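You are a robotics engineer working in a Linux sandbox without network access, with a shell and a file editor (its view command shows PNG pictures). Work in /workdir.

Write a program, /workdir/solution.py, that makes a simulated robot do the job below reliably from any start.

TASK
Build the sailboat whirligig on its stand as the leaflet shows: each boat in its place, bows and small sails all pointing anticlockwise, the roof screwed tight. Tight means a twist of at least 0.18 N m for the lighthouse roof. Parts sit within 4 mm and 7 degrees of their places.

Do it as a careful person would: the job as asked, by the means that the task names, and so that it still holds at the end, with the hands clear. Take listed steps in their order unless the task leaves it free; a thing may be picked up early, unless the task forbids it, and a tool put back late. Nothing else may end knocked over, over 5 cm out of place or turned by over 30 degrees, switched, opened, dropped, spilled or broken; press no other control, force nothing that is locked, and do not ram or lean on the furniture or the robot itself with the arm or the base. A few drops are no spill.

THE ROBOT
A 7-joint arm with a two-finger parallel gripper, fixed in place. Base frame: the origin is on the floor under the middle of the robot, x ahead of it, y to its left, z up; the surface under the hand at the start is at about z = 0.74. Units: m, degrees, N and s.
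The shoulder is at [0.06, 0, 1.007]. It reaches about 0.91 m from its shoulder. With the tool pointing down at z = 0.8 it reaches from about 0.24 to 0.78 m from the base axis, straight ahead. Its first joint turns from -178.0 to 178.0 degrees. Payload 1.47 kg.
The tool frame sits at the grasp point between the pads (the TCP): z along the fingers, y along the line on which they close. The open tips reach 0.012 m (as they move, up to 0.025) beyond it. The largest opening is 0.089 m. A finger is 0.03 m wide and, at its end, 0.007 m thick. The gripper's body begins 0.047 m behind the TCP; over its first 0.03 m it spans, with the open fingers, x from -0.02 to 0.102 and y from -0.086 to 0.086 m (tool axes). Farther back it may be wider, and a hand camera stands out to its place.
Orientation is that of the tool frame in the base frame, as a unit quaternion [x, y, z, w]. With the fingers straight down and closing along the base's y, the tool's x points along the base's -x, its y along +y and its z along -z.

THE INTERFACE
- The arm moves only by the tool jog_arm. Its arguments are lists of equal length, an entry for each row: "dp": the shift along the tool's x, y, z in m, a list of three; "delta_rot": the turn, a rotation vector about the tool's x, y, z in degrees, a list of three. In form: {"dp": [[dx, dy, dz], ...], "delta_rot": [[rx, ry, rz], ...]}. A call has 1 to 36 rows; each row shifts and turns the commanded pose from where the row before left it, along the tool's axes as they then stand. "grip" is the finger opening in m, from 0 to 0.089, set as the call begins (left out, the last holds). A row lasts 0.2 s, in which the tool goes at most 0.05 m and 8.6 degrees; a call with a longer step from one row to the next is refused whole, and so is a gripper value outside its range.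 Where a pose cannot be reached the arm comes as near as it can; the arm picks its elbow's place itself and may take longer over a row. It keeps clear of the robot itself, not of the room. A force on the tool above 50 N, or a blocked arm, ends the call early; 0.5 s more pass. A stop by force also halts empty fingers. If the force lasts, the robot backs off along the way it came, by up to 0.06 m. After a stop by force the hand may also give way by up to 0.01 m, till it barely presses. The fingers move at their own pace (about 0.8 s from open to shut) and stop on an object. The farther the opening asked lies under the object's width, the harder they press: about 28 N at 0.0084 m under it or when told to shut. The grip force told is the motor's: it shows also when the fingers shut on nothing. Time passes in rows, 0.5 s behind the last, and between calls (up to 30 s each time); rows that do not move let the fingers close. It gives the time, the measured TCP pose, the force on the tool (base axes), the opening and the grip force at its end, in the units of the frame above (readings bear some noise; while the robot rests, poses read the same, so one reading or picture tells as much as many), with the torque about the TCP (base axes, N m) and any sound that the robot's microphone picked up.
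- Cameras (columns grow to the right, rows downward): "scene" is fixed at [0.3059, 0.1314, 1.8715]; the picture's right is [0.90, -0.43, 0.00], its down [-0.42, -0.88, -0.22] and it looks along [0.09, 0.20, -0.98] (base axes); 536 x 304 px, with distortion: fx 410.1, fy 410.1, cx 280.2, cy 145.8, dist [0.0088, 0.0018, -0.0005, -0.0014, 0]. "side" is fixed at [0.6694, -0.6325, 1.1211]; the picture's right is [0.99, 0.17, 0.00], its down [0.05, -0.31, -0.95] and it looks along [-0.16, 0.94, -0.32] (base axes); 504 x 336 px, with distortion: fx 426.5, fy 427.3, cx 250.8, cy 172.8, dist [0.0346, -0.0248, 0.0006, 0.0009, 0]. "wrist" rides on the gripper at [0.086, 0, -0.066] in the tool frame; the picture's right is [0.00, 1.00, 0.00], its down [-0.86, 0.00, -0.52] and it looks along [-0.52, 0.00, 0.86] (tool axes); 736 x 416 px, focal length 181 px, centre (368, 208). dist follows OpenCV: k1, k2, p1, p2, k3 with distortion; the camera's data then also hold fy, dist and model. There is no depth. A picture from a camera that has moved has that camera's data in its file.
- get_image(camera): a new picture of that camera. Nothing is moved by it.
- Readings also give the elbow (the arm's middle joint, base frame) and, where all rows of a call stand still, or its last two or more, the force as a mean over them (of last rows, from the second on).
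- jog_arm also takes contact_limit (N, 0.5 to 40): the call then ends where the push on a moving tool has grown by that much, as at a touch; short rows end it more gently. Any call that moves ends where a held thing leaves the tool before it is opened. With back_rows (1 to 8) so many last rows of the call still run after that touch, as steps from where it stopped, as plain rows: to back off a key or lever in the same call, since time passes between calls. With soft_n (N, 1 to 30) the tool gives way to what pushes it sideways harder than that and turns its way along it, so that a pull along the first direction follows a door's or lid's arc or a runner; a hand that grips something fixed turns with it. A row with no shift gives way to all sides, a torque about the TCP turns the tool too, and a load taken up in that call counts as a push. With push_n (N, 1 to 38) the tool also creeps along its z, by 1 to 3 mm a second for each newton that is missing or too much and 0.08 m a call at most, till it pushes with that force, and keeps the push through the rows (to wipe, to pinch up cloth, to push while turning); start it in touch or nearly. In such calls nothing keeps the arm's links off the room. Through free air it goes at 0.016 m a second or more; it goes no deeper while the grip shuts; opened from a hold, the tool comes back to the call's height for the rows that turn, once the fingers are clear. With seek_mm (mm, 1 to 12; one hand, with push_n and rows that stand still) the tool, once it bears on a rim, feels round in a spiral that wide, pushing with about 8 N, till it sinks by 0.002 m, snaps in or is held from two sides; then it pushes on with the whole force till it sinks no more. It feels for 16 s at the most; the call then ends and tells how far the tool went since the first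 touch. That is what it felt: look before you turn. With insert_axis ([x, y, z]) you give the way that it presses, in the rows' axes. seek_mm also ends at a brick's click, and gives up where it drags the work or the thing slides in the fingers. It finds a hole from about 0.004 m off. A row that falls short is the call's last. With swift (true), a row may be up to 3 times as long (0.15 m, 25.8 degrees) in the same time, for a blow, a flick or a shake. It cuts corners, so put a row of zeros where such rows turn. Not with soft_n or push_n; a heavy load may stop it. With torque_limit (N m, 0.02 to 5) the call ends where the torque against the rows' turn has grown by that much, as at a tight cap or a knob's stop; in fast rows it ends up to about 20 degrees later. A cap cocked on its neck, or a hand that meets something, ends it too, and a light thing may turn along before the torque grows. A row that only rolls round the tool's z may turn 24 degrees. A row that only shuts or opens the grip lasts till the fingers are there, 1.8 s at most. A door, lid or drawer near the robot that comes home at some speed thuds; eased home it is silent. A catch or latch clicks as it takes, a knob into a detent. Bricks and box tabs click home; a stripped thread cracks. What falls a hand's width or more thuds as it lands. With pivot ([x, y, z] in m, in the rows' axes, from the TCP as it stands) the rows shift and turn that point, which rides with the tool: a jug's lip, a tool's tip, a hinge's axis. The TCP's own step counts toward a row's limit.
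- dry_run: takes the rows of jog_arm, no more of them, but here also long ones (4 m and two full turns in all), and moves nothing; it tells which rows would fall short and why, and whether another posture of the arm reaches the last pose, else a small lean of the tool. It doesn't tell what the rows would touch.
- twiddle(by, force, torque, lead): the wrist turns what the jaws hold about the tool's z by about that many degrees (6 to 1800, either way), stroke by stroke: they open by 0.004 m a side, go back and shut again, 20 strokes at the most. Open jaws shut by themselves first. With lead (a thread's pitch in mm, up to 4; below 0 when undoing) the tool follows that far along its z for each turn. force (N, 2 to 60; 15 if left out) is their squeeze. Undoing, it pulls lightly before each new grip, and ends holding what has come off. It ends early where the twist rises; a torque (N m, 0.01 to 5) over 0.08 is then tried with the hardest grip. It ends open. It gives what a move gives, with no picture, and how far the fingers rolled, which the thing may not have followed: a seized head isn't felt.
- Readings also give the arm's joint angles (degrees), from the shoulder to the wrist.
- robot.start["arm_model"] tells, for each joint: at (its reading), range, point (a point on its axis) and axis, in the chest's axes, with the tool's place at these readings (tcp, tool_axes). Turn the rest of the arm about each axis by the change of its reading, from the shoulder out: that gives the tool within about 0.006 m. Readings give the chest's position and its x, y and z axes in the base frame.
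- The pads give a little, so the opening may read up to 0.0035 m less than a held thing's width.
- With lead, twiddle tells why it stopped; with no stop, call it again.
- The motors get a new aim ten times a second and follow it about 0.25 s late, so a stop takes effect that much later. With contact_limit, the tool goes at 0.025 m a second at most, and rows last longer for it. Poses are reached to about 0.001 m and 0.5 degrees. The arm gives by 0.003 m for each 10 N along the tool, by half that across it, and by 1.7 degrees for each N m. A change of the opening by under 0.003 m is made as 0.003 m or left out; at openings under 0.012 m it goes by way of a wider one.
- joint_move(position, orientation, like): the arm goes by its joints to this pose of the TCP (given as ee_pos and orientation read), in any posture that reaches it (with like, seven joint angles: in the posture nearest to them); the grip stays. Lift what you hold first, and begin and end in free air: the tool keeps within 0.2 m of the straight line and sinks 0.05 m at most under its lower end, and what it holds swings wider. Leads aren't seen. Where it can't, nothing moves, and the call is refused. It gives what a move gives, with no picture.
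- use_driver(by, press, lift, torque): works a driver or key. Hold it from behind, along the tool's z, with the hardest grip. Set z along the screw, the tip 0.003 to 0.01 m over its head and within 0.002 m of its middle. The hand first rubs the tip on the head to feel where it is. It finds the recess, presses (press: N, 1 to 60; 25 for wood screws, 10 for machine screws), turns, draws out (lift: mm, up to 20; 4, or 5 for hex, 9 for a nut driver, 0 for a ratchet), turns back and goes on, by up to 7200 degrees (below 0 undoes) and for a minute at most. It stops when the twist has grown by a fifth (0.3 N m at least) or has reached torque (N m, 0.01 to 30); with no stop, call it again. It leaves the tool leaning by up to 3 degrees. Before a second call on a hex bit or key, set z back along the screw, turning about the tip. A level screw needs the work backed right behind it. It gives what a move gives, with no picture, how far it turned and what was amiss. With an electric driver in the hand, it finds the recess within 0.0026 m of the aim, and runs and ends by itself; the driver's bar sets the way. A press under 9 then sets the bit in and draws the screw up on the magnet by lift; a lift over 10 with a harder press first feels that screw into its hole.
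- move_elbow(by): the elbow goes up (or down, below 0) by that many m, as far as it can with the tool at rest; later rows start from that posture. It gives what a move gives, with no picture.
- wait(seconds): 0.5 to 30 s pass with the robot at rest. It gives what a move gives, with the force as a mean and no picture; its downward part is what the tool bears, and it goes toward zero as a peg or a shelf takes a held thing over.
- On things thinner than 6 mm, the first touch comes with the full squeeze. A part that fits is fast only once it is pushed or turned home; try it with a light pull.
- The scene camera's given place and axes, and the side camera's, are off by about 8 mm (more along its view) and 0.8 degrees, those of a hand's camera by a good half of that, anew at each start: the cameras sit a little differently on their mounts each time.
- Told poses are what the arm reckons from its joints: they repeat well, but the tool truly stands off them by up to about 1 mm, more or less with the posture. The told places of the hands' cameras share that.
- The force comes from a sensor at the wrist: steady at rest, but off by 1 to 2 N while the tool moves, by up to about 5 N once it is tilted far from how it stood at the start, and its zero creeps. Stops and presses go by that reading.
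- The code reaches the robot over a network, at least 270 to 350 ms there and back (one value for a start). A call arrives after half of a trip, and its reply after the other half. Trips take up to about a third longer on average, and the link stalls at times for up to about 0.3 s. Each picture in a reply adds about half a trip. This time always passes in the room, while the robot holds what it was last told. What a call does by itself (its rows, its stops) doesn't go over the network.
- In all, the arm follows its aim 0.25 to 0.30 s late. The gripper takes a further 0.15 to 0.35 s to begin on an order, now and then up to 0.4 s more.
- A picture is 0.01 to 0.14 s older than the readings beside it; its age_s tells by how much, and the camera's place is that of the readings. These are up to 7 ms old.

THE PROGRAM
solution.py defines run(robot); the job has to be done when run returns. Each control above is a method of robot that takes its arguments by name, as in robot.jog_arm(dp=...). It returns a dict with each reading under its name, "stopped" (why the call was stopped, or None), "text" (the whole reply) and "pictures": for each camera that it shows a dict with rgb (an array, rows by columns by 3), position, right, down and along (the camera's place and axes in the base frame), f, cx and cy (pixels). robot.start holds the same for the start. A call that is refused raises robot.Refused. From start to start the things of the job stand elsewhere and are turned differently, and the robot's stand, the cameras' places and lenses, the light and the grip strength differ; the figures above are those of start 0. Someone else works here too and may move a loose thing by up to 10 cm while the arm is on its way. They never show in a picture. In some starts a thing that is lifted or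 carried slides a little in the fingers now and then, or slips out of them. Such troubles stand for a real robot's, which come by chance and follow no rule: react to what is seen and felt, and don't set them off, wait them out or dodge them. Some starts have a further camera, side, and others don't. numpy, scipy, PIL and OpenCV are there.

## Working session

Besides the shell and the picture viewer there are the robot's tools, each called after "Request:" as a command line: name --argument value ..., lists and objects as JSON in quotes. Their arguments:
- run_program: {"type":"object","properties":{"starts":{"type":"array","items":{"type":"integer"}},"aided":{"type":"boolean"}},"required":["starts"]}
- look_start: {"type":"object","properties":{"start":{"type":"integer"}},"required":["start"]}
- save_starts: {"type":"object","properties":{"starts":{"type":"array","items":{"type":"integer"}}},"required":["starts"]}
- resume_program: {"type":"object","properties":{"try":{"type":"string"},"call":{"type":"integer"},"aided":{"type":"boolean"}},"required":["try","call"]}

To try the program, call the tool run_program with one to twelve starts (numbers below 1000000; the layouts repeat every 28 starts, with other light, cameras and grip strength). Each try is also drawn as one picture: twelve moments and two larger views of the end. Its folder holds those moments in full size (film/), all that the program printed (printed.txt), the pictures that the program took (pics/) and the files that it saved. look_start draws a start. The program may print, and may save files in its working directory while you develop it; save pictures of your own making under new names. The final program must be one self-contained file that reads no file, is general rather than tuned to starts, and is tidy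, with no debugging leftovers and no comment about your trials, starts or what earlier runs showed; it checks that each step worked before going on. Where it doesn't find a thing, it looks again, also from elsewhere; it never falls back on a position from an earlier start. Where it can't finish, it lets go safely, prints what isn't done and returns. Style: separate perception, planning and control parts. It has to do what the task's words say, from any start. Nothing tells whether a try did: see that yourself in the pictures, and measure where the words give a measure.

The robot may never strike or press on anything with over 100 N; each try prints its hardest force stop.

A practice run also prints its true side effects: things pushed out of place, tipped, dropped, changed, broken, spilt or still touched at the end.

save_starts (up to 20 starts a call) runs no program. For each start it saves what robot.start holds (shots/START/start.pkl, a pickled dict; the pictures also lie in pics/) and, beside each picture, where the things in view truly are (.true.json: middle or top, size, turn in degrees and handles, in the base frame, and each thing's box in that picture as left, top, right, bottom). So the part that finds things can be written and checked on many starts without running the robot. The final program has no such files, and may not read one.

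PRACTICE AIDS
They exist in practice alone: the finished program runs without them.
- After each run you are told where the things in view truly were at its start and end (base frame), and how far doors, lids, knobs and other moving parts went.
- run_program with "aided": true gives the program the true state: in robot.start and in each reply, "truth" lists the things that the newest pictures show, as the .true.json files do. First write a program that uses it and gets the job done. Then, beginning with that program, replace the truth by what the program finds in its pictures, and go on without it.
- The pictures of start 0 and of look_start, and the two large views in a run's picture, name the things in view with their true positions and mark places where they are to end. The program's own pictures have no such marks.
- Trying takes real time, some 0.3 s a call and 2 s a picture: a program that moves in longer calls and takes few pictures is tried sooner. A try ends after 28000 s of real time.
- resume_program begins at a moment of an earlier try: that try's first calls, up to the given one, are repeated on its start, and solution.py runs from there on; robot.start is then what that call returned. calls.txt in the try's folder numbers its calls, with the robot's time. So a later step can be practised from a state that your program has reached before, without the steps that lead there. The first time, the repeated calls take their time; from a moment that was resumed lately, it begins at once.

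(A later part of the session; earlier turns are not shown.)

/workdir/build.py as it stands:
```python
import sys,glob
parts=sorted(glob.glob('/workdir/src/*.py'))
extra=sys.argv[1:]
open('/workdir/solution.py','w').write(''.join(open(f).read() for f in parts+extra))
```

```bash
cd /workdir && cat src/45_plan.py
```

```text
def wrist_turn(tool):
    return wrap(untilted_heading(tool) - bearing(tool[:3, 3]))


def arc(start, end):
    """Poses from start to end that swing round the shoulder and never wind the wrist up."""
    def numbers(tool):
        direction = bearing(tool[:3, 3])
        return np.r_[direction, radius(tool[:3, 3]), tool[2, 3], wrist_turn(tool), lean_of(turn("z", -direction) @ tool)]

    first, change = numbers(start), numbers(end) - numbers(start)
    length = np.linalg.norm([np.radians(change[0]) * 0.6, change[1], change[2]])
    count = int(max(length / 0.04, (abs(change[3]) + np.degrees(np.linalg.norm(change[4:]))) / 12)) + 1
    return [polar(*row[:3]) @ twist(np.r_[row[4:], 0, 0, 0]) @ turn("z", row[3]) @ FINGERS_DOWN
            for row in first + np.linspace(0, 1, count + 1)[1:, None] * change]


def box_distance(boxes, pose, points, far=0.04):
    """The distance from boxes (given in the frame pose) to the nearest of the points, far at most."""
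    local = apply(inverse(pose), points)
    local = local[((local > boxes[:, 0].min(0) - far) & (local < boxes[:, 1].max(0) + far)).all(1)]
    outside = np.maximum(np.maximum(boxes[:, None, 0] - local, local - boxes[:, None, 1]), 0)
    return np.sqrt(np.einsum("ijk,ijk->ij", outside, outside).min(initial=far ** 2))


def lowest_point(boxes, pose):
    return pose[2, 3] + (boxes * pose[2, :3]).min(1).sum(1).min()


def hand_on(frame, width, tilt):
    """The tool's pose for a grip, leaning by tilt; the tips' low corner then takes the grip's place."""
    half_finger, angle = 15 * MM, np.radians(tilt)
    ahead = 0.85 * half_finger * np.cos(angle) * np.clip(tilt / 30, -1, 1)
    return (frame @ shift(ahead, 0, half_finger * abs(np.sin(angle))) @ turn("y", -tilt)
            @ FINGERS_DOWN @ shift(z=-fingertip(width)))


def room_below(grip, pose):
    """For a part at a pose: how far past the grip's point the tips can go before they meet the table."""
    return apply(pose, grip.point)[2] - TABLE_Z - 0.7 * MM - (grip.width / 2 + 14 * MM) * abs(pose[2, :3] @ grip.axis)


def grip_frame(grip, pose):
    """For a part at a pose: a frame in it with y along the grip, z upward and its origin where the tips go."""
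    ahead = unit(np.cross(grip.axis, pose[2, :3]))
    axes = np.column_stack([ahead, grip.axis, np.cross(ahead, grip.axis)])
    return make_pose(axes, grip.point) @ shift(z=-min(grip.depth, room_below(grip, pose)))


def lean_cost(degrees):
    return abs(degrees) / 30 + (degrees / 35) ** 2


def release_pose(kind, hold, width):
    """How a held part is let go over the origin: as near to upright as the hand allows, or a sail flat."""
    axis = unit(np.cross(UP, hold[:3, 2]) + 1e-6 * hold[:3, 1])
    by_its_edges = abs(hold[0, 1]) > 0.7
    for lean in np.radians(range(0, 180, 5) if kind is not SAIL else (90, 0) if by_its_edges else (0, 90)):
        pose = twist(np.r_[lean * axis, 0, 0, 0])
        pose = shift(*-apply(pose, kind.shape.middle)[:2], -kind.shape.bottom(pose)) @ pose
        fall = max(0.7 * MM - lowest_point(hand_boxes(width + 10 * MM), pose @ hold), 0)
        if tilt_of(pose @ hold) > 124 and fall < 0.02:
            break
    return shift(z=fall) @ pose


@dataclass
class Grasp:
    """How a part is taken up: by which grip, the tool's pose, and the opening on the way in."""
    cost: float = np.inf
    grip: Grip = None
    tool: np.ndarray = None
    opening: float = 0.0


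def cheaper(first, second):
    return second if second.cost < first.cost else first


class Planner:
    """Chooses grasps, places and routes that the arm can reach and that touch nothing."""

    HOVER = 0.06
    WIDEST = 0.088
    WRIST_LIMIT = 160
    TILTS = (0, 10, -10, 20, -20, 28, -28, 35, -35, 42, 48, 55)

    def __init__(self, kinematics, scene):
        self.kinematics, self.scene = kinematics, scene

    def obstacles(self, *ignored):
        standing = [body for body in self.scene.without(*ignored) if not body.held]
        return np.vstack([self.scene.clutter] + [body.skin for body in standing])

    def clearance(self, tool, opening, points, held=None):
        """The room round the hand, the forearm and what is held; -1 if the pose can't be had."""
        boxes = hand_boxes(opening)
        room = box_distance(boxes, tool, points)
        if held:
            slides = (0.0, SAIL_SLIDE) if held.kind is SAIL else (0.0,)
            room = min(room, *(held.shape.distance(tool @ shift(z=slide) @ held.pose, points) for slide in slides))
        if room < MM or lowest_point(boxes, tool) < TABLE_Z + 0.5 * MM:
            return -1.0
        angles = self.kinematics.solve(tool)
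        if angles is None:
            return -1.0
        forearm = self.kinematics.forearm(angles)
        return min(room, cdist(points[points[:, 2] > forearm[:, 2].min() - 0.1], forearm).min(initial=1.0) - 0.06)

    def access(self, tool, opening, points, rises):
        """What it costs to bring the hand straight down to a pose; infinite if it can't be done."""
        room = np.inf
        for rise in rises:
            room = min(room, self.clearance(shift(z=rise) @ tool, opening, points))
            if room < 1.5 * MM:
                return np.inf
        roll, bend, spin = self.kinematics.solve(shift(z=rises[0]) @ tool)[4:]
        if abs(spin) > self.WRIST_LIMIT:
            return np.inf
        strain = (max(abs(roll) - 70, 0) + max(10 - bend, 0)) / 12
        return strain + max(0.0, 8 - room / MM) / 2 + abs(wrist_turn(tool)) / 150

    def cheapest(self, tools, cost_of):
        """The tool pose of least cost, trying those first that turn the wrist least."""
        best = np.inf, None
        for tool in sorted(tools, key=lambda tool: abs(wrist_turn(tool))):
            if abs(wrist_turn(tool)) / 150 >= best[0]:
                break
            best = min(best, (cost_of(tool), tool), key=itemgetter(0))
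        return best

    def holds(self, body, grips):
        """The ways to hold a part as it lies, cheapest first: cost, grip and the tool in the part's frame."""
        found = []
        level = [grip for grip in grips if abs(body.pose[2, :3] @ grip.axis) < 0.4
                 and not (grip.deep and room_below(grip, body.pose) < grip.depth - MM)]
        for grip, tilt in product(level, self.TILTS):
            if abs(tilt) <= grip.tilt:
                for yaw in (0, 180) if len(lookalikes(body)) < 3 else (0,):
                    hold = hand_on(grip_frame(grip, body.pose) @ turn("z", yaw), grip.width, tilt)
                    if box_distance(hand_boxes(grip.width + 10 * MM), hold, body.shape.skin) > 1.5 * MM:
                        cost = grip.cost + lean_cost(tilt) + lean_cost(180 - tilt_of(hold)) + 0.3 * (tilt < 0)
                        found.append((cost, grip, hold))
        return sorted(found, key=itemgetter(0))

    def grasp(self, body, grip, hold):
        """The best way in to a part with a given hold, with the jaws as wide as there is room for."""
        best, points = Grasp(), self.obstacles()
        for spare, least_cost in ((18 * MM, 0), (10 * MM, 1.5), (5 * MM, 2.7)):
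            opening = min(grip.width + spare, self.WIDEST)
            if least_cost < best.cost:
                cost, tool = self.cheapest([pose @ hold for pose in lookalikes(body)],
                                           lambda tool: self.access(tool, opening, points, (0, self.HOVER, 0.03)))
                best = cheaper(best, Grasp(cost, grip, tool, opening))
        return best

    def best_grasp(self, body, grips, further_cost=lambda grip, hold: 0.0, slant=180):
        """The best grasp of a part that leans by slant at most, counting what it costs afterwards; or None."""
        best = Grasp()
        for cost, grip, hold in self.holds(body, grips):
            if cost < best.cost:
                cost += further_cost(grip, hold) if 179 - tilt_of(hold) < slant else np.inf
            if cost < best.cost:
                grasp = self.grasp(body, grip, hold)
                grasp.cost += cost
                best = cheaper(best, grasp)
        return best if best.grip else None

    def placing(self, poses, depth, hold, width, points):
        """The best of the tool poses that bring a held part down to one of the poses."""
        rises = max(depth - 0.04, 0), max(depth + 0.025, self.HOVER)
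        return self.cheapest([pose @ hold for pose in poses],
                             lambda tool: self.access(tool, width + 10 * MM, points, rises))

    def way_out(self, body):
        """The shift away from the stand after which a part can be lifted straight up; mostly nil."""
        points, outward = self.obstacles(body), unit((body.middle - self.scene.the(STAND).middle) * (1, 1, 0))
        for step in np.arange(0, 0.2, 0.02)[:, None] * outward:
            poses = [shift(*step + rise * UP) @ body.pose for rise in (0.025, 0.045, self.HOVER)]
            if min(body.shape.distance(pose, points) for pose in poses) > MM:
                return step
        return np.zeros(3)

    def fitting(self, body, joint):
        """The best grasp for lifting a part straight up and fitting it at a joint, or None."""
        if self.way_out(body).any():
            return None
        points, seats = self.obstacles(body), self.scene.seats(joint)
        return self.best_grasp(body, [grip for grip in body.kind.grips if not grip.makeshift],
                               lambda grip, hold: self.placing(seats, joint.depth, hold, grip.width, points)[0],
                               body.kind.slant)

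    def parking(self, body):
        """The best grasp for bringing a part to where it is easier to take up, or None.

        A sail goes into the rack, or else is laid across it; other parts end nearer to upright.
        """
        def further_cost(grip, hold):
            tilt = tilt_of(release_pose(body.kind, hold, grip.width))
            return tilt / 5 + (0 if tilt < max(tilt_of(body.pose) - 50, 30) else 20)

        racking = (self.fitting(body, joint) for joint in self.free_slots() if body.kind is SAIL)
        return next(filter(None, racking), None) or self.best_grasp(body, body.kind.grips, further_cost)

    def dragging(self, body):
        """For a part that no grasp gets at: where the shut tips press on it and where they drag it to; or None."""
        points, skin, start = self.obstacles(body), body.skin, body.pose

        def gain(step):
            rooms = [body.shape.distance(shift(*share * step) @ start, points, 0.1) for share in (0.2, 0.5, 1)]
            body.pose = shift(*step) @ start
            goal, freed = body.middle, min(rooms) > 0 and bool(self.best_grasp(body, body.kind.grips))
            body.pose = start
            offshore = max(0.04 - inland(self.scene.ground, goal), 0)
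            return np.dot(rooms, (5, 2, 1)) + 0.3 * freed - abs(radius(goal) - 0.5) - 5 * offshore

        steps = sorted((length * turn("z", yaw)[:3, 0] for length, yaw in product((0.06, 0.11), range(0, 360, 30))),
                       key=gain, reverse=True)
        spots = np.random.default_rng(0).choice(skin, 12)
        tops = [max(skin[near], key=itemgetter(2)) for near in cdist(spots[:, :2], skin[:, :2]) < 0.015]
        tops.sort(key=lambda top: np.linalg.norm(top - skin.mean(0)))
        for step, tilt, top, yaw in product(steps[:8], (0, 20, 35, 48), tops, (0, 45, -45, 90, -90, 135, -135, 180)):
            tool = hand_on(upright(*top, bearing(top) + yaw), 0.0, tilt)
            if all(self.clearance(shift(*share * step + rise * UP) @ tool, 0.0, points) > 5 * MM
                   for rise, share in product((0, 0.03, self.HOVER), (0, 0.5, 1))):
                return tool, step
        return None

    def squaring(self, body):
        """The best grasp for squaring a part on its seat, or None."""
        return self.best_grasp(body, [grip for grip in body.kind.grips if grip.axis[2] == 0])

    def free_spot(self, width, near):
        """The tool's pose for putting the held part on bare table, in easy reach and clear of the whirligig."""
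        body, points, stand = self.scene.held, self.obstacles(), self.scene.the(STAND)
        hold, corners = inverse(body.pose), body.shape.boxes.reshape(-1, 3)
        rest = release_pose(body.kind, hold, width)
        spots = [polar(direction, distance, TABLE_Z)
                 for direction, distance in product(range(-70, 110, 5), np.arange(0.36, 0.65, 0.04))]
        spots = sorted((spot for spot in spots if inland(self.scene.ground, spot[:2, 3]) > 0.03),
                       key=lambda spot: gap(spot, near))
        yaws = range(0, 360, 15)
        if (body.kind in HULLS and tilt_of(rest) < 20) or (body.kind is not SAIL and tilt_of(rest) > 45):
            # Laid crosswise, it can be taken either way round afterwards.
            yaws = [yaw for yaw in yaws if 45 <= (yaw + untilted_heading(rest @ hold)) % 180 <= 135]
        for (sweep, room, choices), spot in product(((0.21, 0.03, 4), (0.21, 0.01, 1), (0.0, 0.01, 1)), spots):
            poses = [pose for pose in (spot @ turn("z", yaw) @ rest for yaw in yaws)
                     if gap(spot, stand.pose) > sweep + body.shape.extent / 2
                     and min(inland(self.scene.table, point) for point in apply(pose, corners)) > room
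                     and body.shape.distance(pose, points) > room]
            tool = self.placing(poses, 0.035, hold, width, points)[1] if len(poses) >= choices else None
            if tool is not None:
                return tool
        return None

    def perch(self, width):
        """The tool's pose for laying the held sail across the rack, or None.

        Its flag is too thin to be gripped on the table. Jutting out over the rack's edge, it can be.
        """
        rack, hold = self.scene.the(RACK), inverse(self.scene.held.pose)
        rest, others, points = release_pose(SAIL, hold, width), self.obstacles(rack), self.obstacles()
        best = np.inf, None
        for x, yaw in product(np.linspace(-0.105, 0.105, 7), range(0, 360, 15)):
            sail = Body(SAIL, rack.pose @ upright(x, 0, RACK_TOP - TABLE_Z, yaw) @ rest)
            if sail.tumbled and SAIL.shape.distance(sail.pose, others) > 0.01:
                cost = self.access(sail.pose @ hold, width + 10 * MM, points, (0, self.HOVER))
                if cost < best[0] and (grasp := self.best_grasp(sail, [FLAG_GRIP], slant=SAIL.slant)):
                    best = min(best, (cost + grasp.cost, sail.pose @ hold), key=itemgetter(0))
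        return best[1]

    def free_slots(self):
        """The joints of the rack that hold no sail, the nearest to the robot first."""
        free = [joint for joint in RACK_JOINTS if not self.scene.at(joint)]
        return sorted(free, key=lambda joint: radius(self.scene.seat(joint)[:3, 3]))

    def free_slot(self, width):
        """A joint of the rack to which the held sail can be brought, or None."""
        hold, points = inverse(self.scene.held.pose), self.obstacles()
        return next((joint for joint in self.free_slots() if 179 - tilt_of(hold) < SAIL.slant
                     and self.placing(self.scene.seats(joint), joint.depth, hold, width, points)[0] < np.inf), None)

    def cross_heading(self):
        """The heading for the teal arm that keeps the pegs in reach and the boats clear of other things."""
        stand = self.scene.the(STAND)
        skins = [body.skin for body in self.scene.without(stand) if body.kind not in (BRASS_DISC, TEAL_ARM)]
        boat = np.vstack([np.linspace((0, 0, 0), (140, 0, 0), 15), np.linspace((122, -45, 0), (122, 67, 0), 12)]) * MM

        def cost(yaw):
            boats = [apply(upright(*stand.pose[:3, 3], yaw + quarter), boat) for quarter in range(0, 360, 90)]
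            reach = np.array([radius(points[-5]) for points in boats])
            total = (np.maximum(np.maximum(reach - 0.67, 0.31 - reach), 0) ** 2).sum() / 0.03 ** 2
            for skin in skins:
                away = cdist(np.vstack(boats)[:, :2], skin[:, :2]).min()
                total += max(0, 1 - away / 0.06) * (10 if skin[:, 2].max() > TABLE_Z + 0.06 else 1)
            return total

        return min(bearing(stand.pose[:3, 3]) + np.arange(-45, 45, 5), key=cost)

    def in_the_way(self):
        """The parts that lie where they couldn't be taken up once the cross is on."""
        stand, blocked = self.scene.the(STAND), []
        poses = {body: body.pose for body in self.scene.bodies}
        for yaw in (-4, 4):
            stand.pose = poses[stand] @ turn("z", yaw)
            for joint in ROD_JOINTS + HULL_JOINTS:
                if body := self.scene.the(joint.kind):
                    near = gap(body.pose, stand.pose) < 0.2 + body.shape.extent
                    if near and joint not in ROD_JOINTS[:2] and body not in blocked and not self.fitting(body, joint):
                        blocked.append(body)
                    body.pose = self.scene.seat(joint)
            for body, pose in poses.items():
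                body.pose = pose
        return blocked

    def next_sail(self, joints):
        """The joint and the sail to bring together next: the hardest pair of the easiest pairing."""
        sails, no_way = self.scene.spare_sails(), 100
        grasps = [[self.fitting(sail, joint) for joint in joints] for sail in sails]
        costs = np.array([[grasp.cost if grasp else no_way for grasp in row] for row in grasps])
        row, column = max(zip(*linear_sum_assignment(costs)), key=lambda pair: costs[pair] % no_way)
        return joints[column], sails[row]

    def viewpoint(self, tool, opening, aside, back=0.03):
        """A free pose near the given one, set aside and back so that the camera sees past the fingers."""
        points = self.obstacles()
        for rise, share in product((0.025, 0.055, 0.09, 0.13, 0.18, 0.24), (1, 0)):
            poses = [self.within_reach(shift(z=rise) @ tool @ shift(-share * back, side)) for side in (aside, -aside)]
            rooms = [self.clearance(pose, opening, points, self.scene.held) for pose in poses]
            if max(rooms) > 8 * MM:
                break
        return poses[np.argmax(rooms)]

    def clear_height(self, tool, opening, room):
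        """How far above a pose the hand first has so much room round it."""
        boxes, points = hand_boxes(opening), self.obstacles()
        return next((rise for rise in np.arange(0, 0.2, MM)
                     if box_distance(boxes, shift(z=rise) @ tool, points) > room), 0.2)

    def within_reach(self, tool):
        """The pose itself, or the nearest one at that height that the arm reaches."""
        wrist = apply(tool, (0, 0, -0.2))
        inward = unit((SHOULDER - wrist) * (1, 1, 0)) * np.sign(radius(wrist) - 0.42)
        for step in np.arange(0, 0.6, 0.01):
            if self.kinematics.solve(shift(*step * inward) @ tool) is not None:
                return shift(*step * inward) @ tool
        return tool

    def climb(self, tool, height):
        """Poses that lead up to a height, as straight as the arm's reach allows."""
        count = int(np.ceil(max(height - tool[2, 3], 0) / 0.03))
        return [self.within_reach(shift(z=rise) @ tool) for rise in np.linspace(0, height - tool[2, 3], count + 1)[1:]]

    def route(self, start, end, opening):
        """Poses that lead from start to end: up, round and down, no higher than is needed; or None."""
        points, held = self.obstacles(), self.scene.held

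        def room(poses):
            return min((self.clearance(tool, opening, points, held) for tool in poses), default=1.0)

        best, wanted = (-np.inf, None), min(0.025, abs(room([start])) - MM, room([end]) - MM)
        for height in np.arange(max(start[2, 3], end[2, 3]), 1.2, 0.025):
            up, down = [start] + self.climb(start, height), self.climb(end, height)[::-1] + [end]
            over = [self.within_reach(tool) for tool in arc(up[-1], down[0])[:-1]]
            spare = min(room(over[1:-1]) - 0.025, room(up[1:] + over[:1] + over[-1:] + down) - wanted)
            best = max(best, (spare, up[1:] + up[-1:] + over + down[:1] + down), key=itemgetter(0))
            if spare >= 0:
                break
        return best[1] if best[0] > -0.5 and wanted > 0 else None
```

```bash
cd /workdir && cat src/00_head.py src/15_kinds.py src/50_arm.py
```

```text
"""Builds the sailboat whirligig.

The file has five parts: geometry, models of the kit and of the hand, perception,
planning, control, and at the end the job itself. Lengths are in metres, angles in
degrees, and poses are 4 x 4 matrices in the robot's base frame unless noted.
"""
from collections import Counter
from contextlib import suppress
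from dataclasses import dataclass
from functools import cached_property, lru_cache
from itertools import islice, product
from operator import itemgetter

import cv2
import numpy as np
from scipy.optimize import linear_sum_assignment
from scipy.spatial import ConvexHull
from scipy.spatial.distance import cdist
from scipy.spatial.transform import Rotation

MM = 0.001
TABLE_Z = 0.74
SHOULDER = np.array([0.06, 0.0, 1.007])
UP = np.array([0.0, 0.0, 1.0])


class Trouble(Exception):
    """A step did not work; the message says what was seen or felt."""


# ======================================================================================
# Geometry
# ======================================================================================

def make_pose(rotation, position):
    pose = np.eye(4)
    pose[:3, :3], pose[:3, 3] = rotation, position
    return pose


def shift(x=0.0, y=0.0, z=0.0):
    return make_pose(np.eye(3), (x, y, z))


def turn(axis, degrees):
    i, j = {"x": (1, 2), "y": (2, 0), "z": (0, 1)}[axis]
    cos, sin = np.cos(np.radians(degrees)), np.sin(np.radians(degrees))
    pose = np.eye(4)
    pose[i, i], pose[i, j], pose[j, i], pose[j, j] = cos, -sin, sin, cos
    return pose


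def twist(vector):
    """The pose for a rotation vector (radians) followed by a shift."""
    return make_pose(Rotation.from_rotvec(vector[:3]).as_matrix(), vector[3:])


def inverse(pose):
    return np.linalg.inv(pose)


def about(point, motion):
    """A motion carried out about a point instead of the origin."""
    return shift(*point) @ motion @ shift(*-np.asarray(point))


def apply(pose, points):
    return np.asarray(points) @ pose[:3, :3].T + pose[:3, 3]


def unit(vectors):
    return vectors / np.maximum(np.linalg.norm(vectors, axis=-1, keepdims=True), 1e-12)


def wrap(degrees):
    return (degrees + 180.0) % 360.0 - 180.0


def heading(pose):
    return np.degrees(np.arctan2(pose[1, 0], pose[0, 0]))


def tilt_of(pose):
    return np.degrees(np.arccos(np.clip(pose[2, 2], -1.0, 1.0)))


def rotation_between(first, second):
    """The rotation vector (degrees, axes of first) that leads from first to second."""
    return Rotation.from_matrix(first[:3, :3].T @ second[:3, :3]).as_rotvec(degrees=True)


def has_moved(before, after, distance=6 * MM, angle=5):
    return (np.linalg.norm(before[:3, 3] - after[:3, 3]) > distance
            or np.linalg.norm(rotation_between(before, after)) > angle)


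def gap(first, second):
    """Distance between the origins of two poses, seen from above."""
    return np.linalg.norm(first[:2, 3] - second[:2, 3])


def bearing(point):
    return np.degrees(np.arctan2(point[1] - SHOULDER[1], point[0] - SHOULDER[0]))


def radius(point):
    return np.hypot(point[0] - SHOULDER[0], point[1] - SHOULDER[1])


def inland(outline, point):
    """How far a point lies within an outline, seen from above."""
    return cv2.pointPolygonTest(outline, (float(point[0]), float(point[1])), True)


def polar(direction, distance, z):
    """A pose at a bearing and distance from the shoulder, its x axis pointing outward."""
    return shift(*SHOULDER[:2], z) @ turn("z", direction) @ shift(distance)


def upright(x, y, z, yaw=0.0):
    return shift(x, y, z) @ turn("z", yaw)


FINGERS_DOWN = turn("x", 180)


@dataclass(frozen=True, eq=False)
class Grip:
    """A way to pinch a part: the jaws close along axis onto point, and their tips reach depth past it.

    A makeshift grip leaves the part's pose in the hand in doubt, and serves only to shift it.
    A deep grip holds only at its full depth, and tilt is how far the hand may lean.
    """
    point: np.ndarray
    axis: np.ndarray
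    width: float
    depth: float
    cost: float
    makeshift: bool = False
    deep: bool = False
    tilt: float = 90.0


@dataclass(frozen=True, eq=False)
class Kind:
    """A sort of thing.

    symmetry is the turn about its z axis that leaves it alike (0: any turn), slant is how far
    the hand may lean when it fits the part, and marks are spots of another colour (colour, point).
    """
    name: str
    shape: Shape
    colour: str
    symmetry: int = 360
    grips: tuple = ()
    slant: float = 0.0
    marks: tuple = ()


@dataclass(frozen=True, eq=False)
class Joint:
    """Where a part sits on the thing that bears it, and how far it slides down to get there."""
    kind: Kind
    base: Kind
    offset: np.ndarray
    depth: float


def pinch(x, z, width, depth, axis=(0, 1, 0), cost=0.0, **traits):
    return Grip(np.array([x, 0, z]) * MM, np.array(axis), width * MM, depth * MM, cost, **traits)


def askew(z, width, depth):
    """Grips with the hand leaning sideways, for a part that lies crosswise at the end of the reach."""
    return [pinch(0, z, width, depth, turn("x", roll)[:3, 1], abs(roll) / 3, makeshift=True)
            for roll in (10, -10, 18, -18)]


def by_the_faces(x, height):
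    """The grip on top and underside, for a part that lies on its side."""
    return pinch(x, height / 2, height, 6, UP, makeshift=True)


def round_part(name, shape, colour, *grips, slant=10):
    return Kind(name, shape, colour, 0, grips, slant)


def on_rod(kind, height, yaw=0):
    return Joint(kind, STAND, upright(0, 0, height * MM, yaw), (188 - height) * MM)


def on_peg(kind, arm, end):
    return Joint(kind, arm, turn("z", end) @ shift(122 * MM, 0, 13 * MM) @ turn("z", 90), 15 * MM)


ARM_GRIPS = (pinch(0, 9, 28, 7), *askew(9, 28, 7), by_the_faces(25, 18),
             pinch(35, 9, 28, 7, cost=3, makeshift=True), pinch(80, 9, 28, 7, cost=9, makeshift=True))
HULL_GRIPS = (pinch(0, 14, 36, 6), *askew(14, 36, 6), by_the_faces(0, 24))
FLAG_GRIP = pinch(-9.5, 121.5, 26, 8.5, (1, 0, 0), cost=6, deep=True)
SAIL_GRIPS = (pinch(0, 82, 5, 6), pinch(0, 94, 5, 6, cost=1), FLAG_GRIP,
              pinch(0, -3, 23.4, 6, (1, 0, 0), cost=8, makeshift=True, tilt=0),         # by the tab
              pinch(0, 5, 23.4, 6, (1, 0, 0), cost=10, makeshift=True),
              pinch(-9.5, 121.5, 26, 6, (1, 0, 0), cost=11, makeshift=True, tilt=0))    # by the flag's tip

STAND = Kind("stand", stand_shape(), "black", 0)
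RACK = Kind("rack", rack_shape(), "wood", 180)
LEAFLET = Kind("leaflet", leaflet_shape(), "print")
BRASS_DISC = round_part("brass disc", drilled_cone(28, 28, 8), "brass", pinch(0, 5, 56, 2))
TEAL_ARM = Kind("teal arm", arm_shape(True), "teal", 180, ARM_GRIPS, 10)
WHITE_ARM = Kind("white arm", arm_shape(False), "white", 180, ARM_GRIPS, 10)
WHITE_TOWER = round_part("white tower piece", drilled_cone(26, 22, 45), "white",
                         pinch(0, 34, 46.5, 6), by_the_faces(0, 45))
BLACK_TOWER = round_part("black tower piece", drilled_cone(22, 17, 35), "black",
                         pinch(0, 24, 39, 6), by_the_faces(0, 35))
GALLERY = round_part("gallery disc", drilled_cone(27, 27, 9), "sea green", pinch(0, 5, 54, 3))
LANTERN = round_part("lantern bead", drilled_cone(15, 15, 22), "yellow", pinch(0, 11, 30, 6), by_the_faces(0, 22))
ROOF = round_part("roof", roof_shape(), "red", pinch(0, 5, 40, 3), slant=0)
HULLS = [Kind(colour + " hull", hull_shape(), colour, 360, HULL_GRIPS, 35)
         for colour in ("red", "blue", "orange", "green")]
SAIL = Kind("sail", sail_shape(), "canvas", 360, SAIL_GRIPS, 48, (("red", (-9 * MM, 0, 121.5 * MM)),))

RACK_JOINTS = [Joint(SAIL, RACK, shift(x * MM, 0, 6 * MM) @ turn("z", 90), 14 * MM) for x in SLOT_PLACES]
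ROD_JOINTS = [on_rod(BRASS_DISC, 40), on_rod(TEAL_ARM, 48), on_rod(WHITE_ARM, 48, 90), on_rod(WHITE_TOWER, 66),
              on_rod(BLACK_TOWER, 111), on_rod(GALLERY, 146), on_rod(LANTERN, 155), on_rod(ROOF, 182)]
HULL_JOINTS = [on_peg(HULLS[0], TEAL_ARM, 0), on_peg(HULLS[1], WHITE_ARM, 0),
               on_peg(HULLS[2], TEAL_ARM, 180), on_peg(HULLS[3], WHITE_ARM, 180)]
SAIL_JOINTS = [Joint(SAIL, hull, shift(26 * MM, 0, 10 * MM), 14 * MM) for hull in HULLS]
LEAFLET_JOINTS = ROD_JOINTS + HULL_JOINTS + SAIL_JOINTS


# ======================================================================================
# Control
# ======================================================================================

def hexagonal_grid(spacing, size):
    """Points (x, y) round the origin."""
    return [spacing * np.array([i + j / 2, j * np.sqrt(3) / 2]) for i, j in product(range(-size, size + 1), repeat=2)]


class Arm:
    """Moves the hand and reads its senses. Each move starts from the pose last read."""

    MAX_ROWS = 36

    def __init__(self, robot):
        self.robot, self.camera = robot, HandCamera()
        self._read(robot.start)
        self.opening_asked = self.opening

    def _read(self, reply):
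        self.tool = make_pose(Rotation.from_quat(reply["orientation"]).as_matrix(), reply["ee_pos"])
        self.opening, self.angles = reply["gripper_width"], np.array(reply["joint angles"])

    def _order(self, control, **arguments):
        """Calls one of the robot's controls; gives the reason if it is stopped."""
        try:
            reply = control(**arguments)
        except self.robot.Refused as refusal:
            raise Trouble(f"the robot refused a move ({refusal})") from refusal
        self._read(reply)
        return reply.get("stopped")

    def look(self):
        view = View(self.robot.get_image(camera="wrist")["pictures"]["wrist"], self.camera, self.opening)
        self.tool = view.tool
        return view

    def _jog(self, poses, step=0.04, pause=1, **options):
        """Goes through the poses in straight lines; gives the reason if it is stopped on the way."""
        rows = []
        for start, end in zip([self.tool] + poses, poses):
            offset, rotation = end[:3, 3] - start[:3, 3], rotation_between(start, end)
            count = int(max(np.linalg.norm(offset) / step, np.linalg.norm(rotation) / 8)) + 1
            for done in np.arange(count) / count:
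                axes = start[:3, :3] @ Rotation.from_rotvec(done * rotation, degrees=True).as_matrix()
                rows.append(np.r_[offset @ axes, rotation] / count)
        rows = np.array(rows + [np.zeros(6)] * pause)
        for chunk in np.array_split(rows, -(-len(rows) // self.MAX_ROWS)):
            stopped = self._order(self.robot.jog_arm, dp=chunk[:, :3].tolist(), delta_rot=chunk[:, 3:].tolist(),
                                  **options)
            if stopped:
                return stopped
        return None

    def move(self, poses, step=0.04):
        """Goes through the poses in free air."""
        stopped = self._jog(poses, step)
        if stopped or (poses and has_moved(self.tool, poses[-1], 0.012, 4)):
            raise Trouble(stopped or "the hand didn't get to where it was sent")

    def rise(self, height):
        self.move([shift(z=height) @ self.tool], step=0.02)

    def feel(self, pose, force=4, step=0.01):
        """Goes to a pose slowly; tells whether it touched something first."""
        stopped = self._jog([pose], step, contact_limit=force)
        if "as was asked" in (stopped or ""):
            return True
        if stopped or has_moved(self.tool, pose):
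            raise Trouble(stopped or "the hand didn't get to where it was sent")
        return False

    def lower(self, height):
        """Goes straight down to a height, the last of the way very gently, unless it touches first."""
        goal = shift(z=height - self.tool[2, 3]) @ self.tool
        if not self.feel(shift(z=0.013) @ goal):
            self.feel(goal, 3, 2 * MM)

    def drag(self, pose, step):
        """Goes down to a pose till the tips press lightly on something, and then sideways by a step."""
        self.lower(pose[2, 3] - 2 * MM)
        pressing = shift(z=-MM) @ self.tool
        self.move([pressing, shift(*step) @ pressing], step=8 * MM)

    def rest(self):
        self._order(self.robot.wait, seconds=1)

    @property
    def jaws_empty(self):
        return self.opening < self.opening_asked + 2 * MM

    def set_jaws(self, opening):
        self.opening_asked = opening
        self._jog([], pause=2, grip=opening)

    def set_posture(self, tool, angles):
        """Goes to a pose by the joints; tells whether it got there."""
        try:
            return not self._order(self.robot.joint_move, position=tool[:3, 3].tolist(), like=angles.tolist(),
                                   orientation=Rotation.from_matrix(tool[:3, :3]).as_quat().tolist())
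        except Trouble:
            return False

    @property
    def contorted(self):
        return abs(self.angles[2]) > 75 or abs(self.angles[4]) > 120

    def raise_elbow(self):
        """Brings the elbow back up if it has wandered to the side."""
        if abs(self.angles[2]) > 30 and self.angles[1] > 12:
            self._order(self.robot.move_elbow, by=0.2)

    def work_down(self, height):
        """Lowers a held part to a height. Where it catches, it taps round the place where it got deepest."""
        start, place, deepest, ledge = self.tool, np.zeros(2), np.zeros(2), np.inf
        untried, taps = [], 0
        while self.feel(shift(*place, height - 1.5 * MM - start[2, 3]) @ start, 3, 2 * MM):
            level, taps = self.tool[2, 3], taps + 1
            if level < ledge - 2.5 * MM:
                untried, taps = [step + place for step in hexagonal_grid(0.8 * MM, 6) if step.any()], 0
            if level < ledge - 0.6 * MM:
                deepest, ledge = place, level
            if level < height + 2 * MM or taps > 24:
                return
            place = untried.pop(np.argmin(np.linalg.norm(np.array(untried) - deepest, axis=1)))
            self.move([shift(z=2 * MM) @ self.tool, shift(*place, level + 2 * MM - start[2, 3]) @ start])

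    def screw(self, torque):
        """Turns what is between the jaws by one turn at most and unwinds the wrist; tells whether it got tight."""
        wrist = self.angles[6]
        stopped = self._order(self.robot.twiddle, by=360, force=25, torque=torque, lead=1.25)
        self.move([self.tool @ turn("z", share * (wrist - self.angles[6])) for share in (0.5, 1.0)])
        return "torque asked" in (stopped or "")
```

```bash
cd /workdir && cat exp/e12.py && cat rec.py | head -90 && grep "Trouble\|made out\|MOVED\|STOP\|set down\|drag\|gauge\|Not done\|END" runs/025_start39/trace.txt | cut -c1-170 | head -50
```

```text
_tk = Builder.take; _DROPS = Counter(); _RNG = []; _PLAN = {}
def _take(self, body, choose):
    if not _RNG: _RNG.append(np.random.default_rng(int(self.scene.the(STAND).pose[0, 3] * 1e5)))
    rng = _RNG[0]; from_rack = body.joint in RACK_JOINTS
    r = _tk(self, body, choose)
    if r and body.kind is SAIL and from_rack and sum(_DROPS.values()) < 4 and len([b for b in self.scene.spare_sails() if not b.joint]) == 1 and _DROPS[len(self.open_steps())] < 2 and len(self.open_steps()) in (1, 2):
        _DROPS[len(self.open_steps())] += 1
        self.arm.rise(rng.uniform(-0.025, 0.08))
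        self.arm._jog([shift(*rng.normal(0, 0.008, 2), 0.02) @ self.arm.tool], step=0.02, pause=3, grip=0.02); self.arm.opening_asked = self.arm.opening
        raise Trouble('INJECTED %s at %s' % (body.kind.name, self.arm.tool[:3, 3].round(2)))
    return r
Builder.take = _take
Builder.TRIES = 5


# ---- development recorder
import pickle as _pk, time as _time, traceback as _tb
np.set_printoptions(suppress=True, precision=3, linewidth=200)
_JOINTS = [None] + RACK_JOINTS + LEAFLET_JOINTS; _OUT = open('trace.txt', 'w'); _TRUE = {}
_LOG = []; _B = []; _N = [0, 0.0]; _LAST = {}
def _snap():
    s = _B[0].scene
    return dict(bodies=[(b.kind.name, b.pose.copy(), b.held, _JOINTS.index(b.joint)) for b in s.bodies], error=_B[0].arm.camera.error.copy(), grey=_B[0].arm.camera.grey.copy(), table=s.table, ground=s.ground, clutter=s.clutter, seen=s.held_as_seen)
def _say(*a): _print('%4d %6.1f' % tuple(_N), *a, file=_OUT, flush=True)
import builtins; _print = builtins.print
def _tell(*a): _say(*a); _print('%4d' % _N[0], *a)
def _truth(T):
    for t in T or ():
        c = np.array(t['centre']); n = t['name']
        if 'sail' in n: continue
        if n in _TRUE and np.linalg.norm(c - _TRUE[n][0]) > 0.004 and not any(n.split()[0] == k.split()[0] and n.split()[-1] == k.split()[-1] for k in _TRUE[n][2] | _HANDLED): _tell('MOVED', n, _TRUE[n][0], c, _TRUE[n][1], t['yaw'], t['tilt'])
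        _TRUE[n] = c, t['yaw'], set()
    h = _B[0].scene.held
    if h:
        p = apply(_B[0].arm.tool @ h.pose, h.shape.middle); near = min(T or [], key=lambda t: np.linalg.norm(t['centre'] - p), default=None)
        if near and np.linalg.norm(near['centre'] - p) < 0.05: _say('   true held', near['name'], ((near['centre'] - p) @ _B[0].arm.tool[:3, :3] / MM).round(1), near['tilt'])
_HANDLED = set()
class _Robot:
    def __init__(s, r): s._r = r; s.start = r.start; s.Refused = r.Refused
    def __getattr__(s, n):
        def call(**kw):
            if _B[0].scene.held: _HANDLED.add(_B[0].scene.held.kind.name)
            rep = getattr(s._r, n)(**kw); _N[0] += 1; _N[1] = rep.get('time_s', _N[1])
            if n == 'get_image':
                _truth(rep.get('truth'))
                _LOG.append(dict(call=_N[0], opening=_B[0].arm.opening, stack=[f.name for f in _tb.extract_stack() if f.name[0] != '_' and f.name not in ('call', 'look', 'wrapped', 'run', '<module>')][-4:], truth=rep.get('truth'), pic={k: v for k, v in rep['pictures'][kw['camera']].items() if k != 'rgb'}, **_snap()))
            else:
                _LAST.update(rep)
                st = rep.get('stopped')
                if st and 'as much as was asked' not in st and n != 'twiddle': _tell('STOP', n, st)
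                if n != 'jog_arm' or (st and 'as much as was asked' not in st): _say('  .', n, st, np.round(rep['joint angles']).astype(int), rep['gripper_width'], rep['ee_pos'])
                extra = [l for l in rep['text'].split('\n') if l.split(':')[0] not in ('time_s', 'ee_pos', 'orientation', 'force', 'ft_torque', 'gripper_width', 'grasp_force', 'joint angles', 'elbow', 'chest position', 'chest axes', 'fingers rolled', 'strokes') and not l.startswith(('stopped', 'mean force', 'joints allow', 'stops so far', 'hardest press'))]
                if extra and n != 'move_elbow': _say('  !', extra)
            return rep
        return call
def _trace(cls, name, after):
    f = getattr(cls, name)
    def wrapped(self, *a, **k):
        before = {b: b.pose for b in _B[0].scene.bodies}
        r = f(self, *a, **k); after(self, a, r, before); return r
    setattr(cls, name, wrapped)
def _d(p, q): return '%s %s' % (((q - p)[:3, 3] / MM).round(1), np.degrees(Rotation.from_matrix(q[:3, :3] @ p[:3, :3].T).as_rotvec()).round(1))
_trace(Scene, 'sight', lambda s, a, r, B: len(a[1]) == 1 and _say(' sight', a[0].kind.name, r, _d(B[a[0]], a[0].pose), '%.2f %.2f' % (support(a[0], a[1], s.bodies), colour_match(a[0], a[1], s.bodies))))
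def _close(s, a, r, B):
    _say(' closely', a[0].kind.name, None if r is None else _d(a[0].pose, r) + ' %.2f' % support(Body(a[0].kind, r), a[1], s.without(a[0])))
_trace(Scene, 'sight_closely', _close)
_trace(Scene, 'sight_mounted', lambda s, a, r, B: _say(' mounted', a[0].kind.name, r if r is None else round(r / MM, 1), 'yaw %.1f' % heading(s.the(STAND).pose)))
_trace(Scene, 'seize', lambda s, a, r, B: _say(' seize', a[0].kind.name, r, 'off', _d(inverse(a[2]), inverse(a[1].tool) @ B[a[0]]), 'bias', _d(a[0].pose, s.held_as_seen), 'w', _B[0].arm.opening, 'tilt %.0f' % (180 - tilt_of(a[1].tool)), np.round(_B[0].arm.angles).astype(int)))
def _held(s, a, r, B):
    m, p = s.pose_in_hand([s.held_as_seen], a[0], IN_HAND); (_tell if has_moved(B[s.held], s.held.pose, 1.5 * MM, 1.5) else _say)(' held', r, _d(B[s.held], s.held.pose), 'free', _d(s.held_as_seen, p), '%.2f' % m, np.round(_B[0].arm.angles).astype(int))
_trace(Scene, 'sight_held', _held)
_trace(Planner, 'in_the_way', lambda s, a, r, B: _say('in the way', [k.kind.name for k in r], 'yaw', heading(s.scene.the(STAND).pose)))
_trace(Builder, 'get_bearings', lambda s, a, r, B: _say('cal', np.degrees(s.arm.camera.error[:3]), s.arm.camera.error[3:] / MM, [k.name for k in s.scene.missing()]))
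_trace(Builder, 'set_down', lambda s, a, r, B: _say('set down'))
def _made(s, a, r, B):
    m, r = r
    T = [t for e in _LOG[-4:] for t in e['truth'] or () if all(w in t['name'].split() for w in a[0].name.split())]
    t = min(T[::-1], key=lambda t: round(np.linalg.norm(t['centre'] - (r.middle if r else a[1])), 2), default=None)
    _say('made out', a[0].name, 'lead', a[1], '%.2f' % m, r and ('joint' if r.joint else '', r.middle, round(tilt_of(r.pose))), 'true', t and (t['centre'], t['tilt']))
_trace(Scene, 'make_out', _made)
_trace(Planner, 'dragging', lambda s, a, r, B: _tell('drag', a[0].kind.name, a[0].middle, round(tilt_of(a[0].pose)), r and (r[0][:3, 3], round(180 - tilt_of(r[0])), r[1])))
_trace(Arm, 'drag', lambda s, a, r, B: _say('dragged F', _LAST['force'], s.tool[:3, 3]))
_fe = Arm.feel; _TAPS = []
def _feel(self, *a, **k):
    r = _fe(self, *a, **k); _TAPS.append(self.tool[2, 3]); return r
Arm.feel = _feel
_wd = Arm.work_down
def _work_down(self, height):
    _TAPS.clear(); _wd(self, height); _say(' down taps', len(_TAPS), ((np.array(_TAPS) - height) / MM).round(1), 'F', _LAST['force'])
Arm.work_down = _work_down
def print(*a, **k): _print(*a, **k) if k else _tell(*a)
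_lg = Builder.let_go
def _let_go(self, pose, joint=None):
    _say(' let go', _d(pose, self.arm.tool @ self.scene.held.pose) if self.scene.held.kind.symmetry == 360 else (((self.arm.tool @ self.scene.held.pose) - pose)[:3, 3] / MM).round(1), 'F', _LAST['force']); _lg(self, pose, joint)
Builder.let_go = _let_go
_init = Builder.__init__
def _init2(self, robot): _B.append(self); _init(self, robot)
Builder.__init__ = _init2
_run = run
def run(robot):
    t0 = _time.time()
    try: _run(_Robot(robot))
    except Exception: _say(_tb.format_exc()); _print(_tb.format_exc()[-120:])
  43  170.1 STOP jog_arm stopped in row 2: the held thing left the tool; the commanded pose is now the measured one
  45  172.7 Trouble: the jaws didn't shut well on the brass disc.
  83  288.8 made out brass disc lead [0.782 0.26  0.744] 0.91 ('', array([0.781, 0.259, 0.744]), 0) true ([0.781, 0.26, 0.744], 0)
  97  337.2 set down
 129  406.8 set down
 482 1298.4 Trouble: INJECTED sail at [0.23 0.63 0.94].
 526 1442.0 made out sail lead [0.11  0.685 0.745] 0.89 ('', array([0.102, 0.7  , 0.742]), 90) true ([0.102, 0.701, 0.742], 90)
 552 1529.4 made out sail lead [0.102 0.7   0.742] 0.89 ('', array([0.102, 0.7  , 0.742]), 90) true ([0.102, 0.701, 0.742], 90)
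 567 1595.6 set down
 576 1619.3 made out sail lead [0.004 0.638 0.743] 0.88 ('', array([0.004, 0.639, 0.743]), 90) true ([0.003, 0.639, 0.742], 90)
 587 1667.0 Trouble: the jaws didn't shut well on the sail.
 632 1814.4 made out sail lead [0.03  0.645 0.745] 0.87 ('', array([0.014, 0.641, 0.742]), 90) true ([0.013, 0.642, 0.742], 90)
 641 1862.2 made out sail lead [0.014 0.641 0.742] 0.88 ('', array([0.014, 0.641, 0.742]), 90) true ([0.013, 0.642, 0.742], 90)
 652 1915.7 STOP jog_arm stopped in row 4: the held thing left the tool; the commanded pose is now the measured one
 652 1915.7 Trouble: stopped in row 4: the held thing left the tool; the commanded pose is now the measured one.
 698 2064.8 made out sail lead [0.055 0.64  0.745] 0.88 ('', array([0.04 , 0.644, 0.742]), 90) true ([0.039, 0.645, 0.742], 90)
 709 2118.8 made out sail lead [0.04  0.644 0.742] 0.88 ('', array([0.04 , 0.644, 0.742]), 90) true ([0.039, 0.645, 0.742], 90)
 720 2173.4 STOP jog_arm stopped in row 3: the held thing left the tool; the commanded pose is now the measured one
 720 2173.4 Trouble: stopped in row 3: the held thing left the tool; the commanded pose is now the measured one.
 765 2321.4 made out sail lead [0.065 0.635 0.745] 0.89 ('', array([0.05 , 0.641, 0.742]), 90) true ([0.05, 0.642, 0.742], 90)
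 774 2371.5 made out sail lead [0.05  0.641 0.742] 0.88 ('', array([0.05 , 0.641, 0.742]), 90) true ([0.05, 0.642, 0.742], 90)
 786 2424.1 Trouble: the jaws didn't shut well on the sail.
 789 2433.3 STOP jog_arm stopped in row 23: the arm was blocked (arm near the robot's body); the commanded pose is now the measured one
 832 2571.4 made out sail lead [0.065 0.61  0.745] 0.88 ('', array([0.055, 0.622, 0.743]), 90) true ([0.055, 0.622, 0.742], 90)
 841 2624.0 made out sail lead [0.055 0.622 0.743] 0.88 ('', array([0.055, 0.621, 0.743]), 90) true ([0.055, 0.622, 0.742], 90)
 856 2681.6 set down
 865 2705.0 made out sail lead [0.004 0.637 0.743] 0.88 ('', array([0.009, 0.635, 0.742]), 90) true ([0.008, 0.635, 0.742], 90)
 878 2766.6 STOP joint_move the held thing left the tool; the commanded pose is now the measured one
 881 2775.0 Trouble: the sail isn't seen between the fingers.
 928 2924.0 made out sail lead [-0.11  0.62  0.83] 0.00 None true ([0.168, 0.221, 0.742], 90)
 937 2967.8 made out sail lead [0.22  0.255 0.83 ] 0.00 None true ([0.169, 0.222, 0.742], 90)
 946 3022.2 made out sail lead [-0.07   0.665  0.83 ] 0.00 None true ([0.169, 0.221, 0.742], 90)
 955 3073.5 made out sail lead [-0.03  0.71  0.83] 0.00 None true ([0.391, 0.444, 0.875], 0)
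 964 3128.4 made out sail lead [0.025 0.775 0.83 ] 0.00 None true ([0.391, 0.444, 0.875], 0)
1006 3277.2 made out sail lead [0.225 0.26  0.83 ] 0.00 None true ([0.17, 0.222, 0.742], 90)
1017 3332.0 made out sail lead [-0.115  0.605  0.83 ] 0.00 None true ([0.171, 0.222, 0.742], 90)
1026 3381.5 made out sail lead [0.275 0.225 0.83 ] 0.00 None true ([0.171, 0.222, 0.742], 90)
1035 3438.8 made out sail lead [0.185 0.305 0.83 ] 0.00 None true ([0.171, 0.222, 0.742], 90)
1044 3487.8 made out sail lead [-0.08   0.655  0.83 ] 0.00 None true ([0.171, 0.222, 0.742], 90)
1044 3487.8 Trouble: a sail is nowhere to be seen.
1049 3529.1 Not done: sail on the green hull.
1049 3529.1 END cpu 892 real 2294
```

View /workdir/runs/025_start39/film.png

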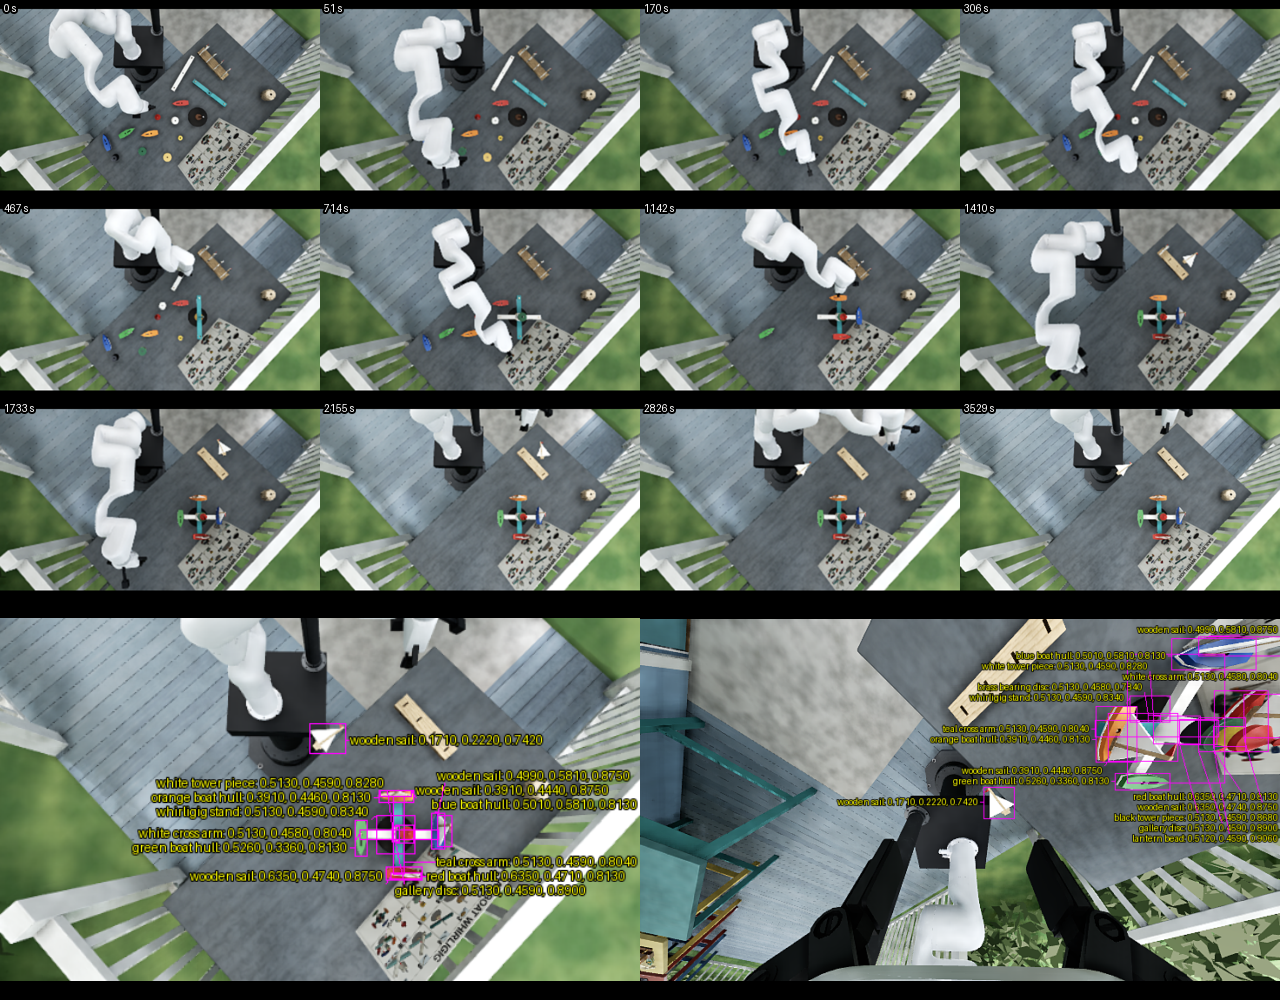

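```bash
cd /workdir && rm -rf src_v4 && cp -r src src_v4 && python3 build.py rec.py exp/e12.py && python3 -c "import ast;ast.parse(open('solution.py').read())"
```

```text
(no output)
```

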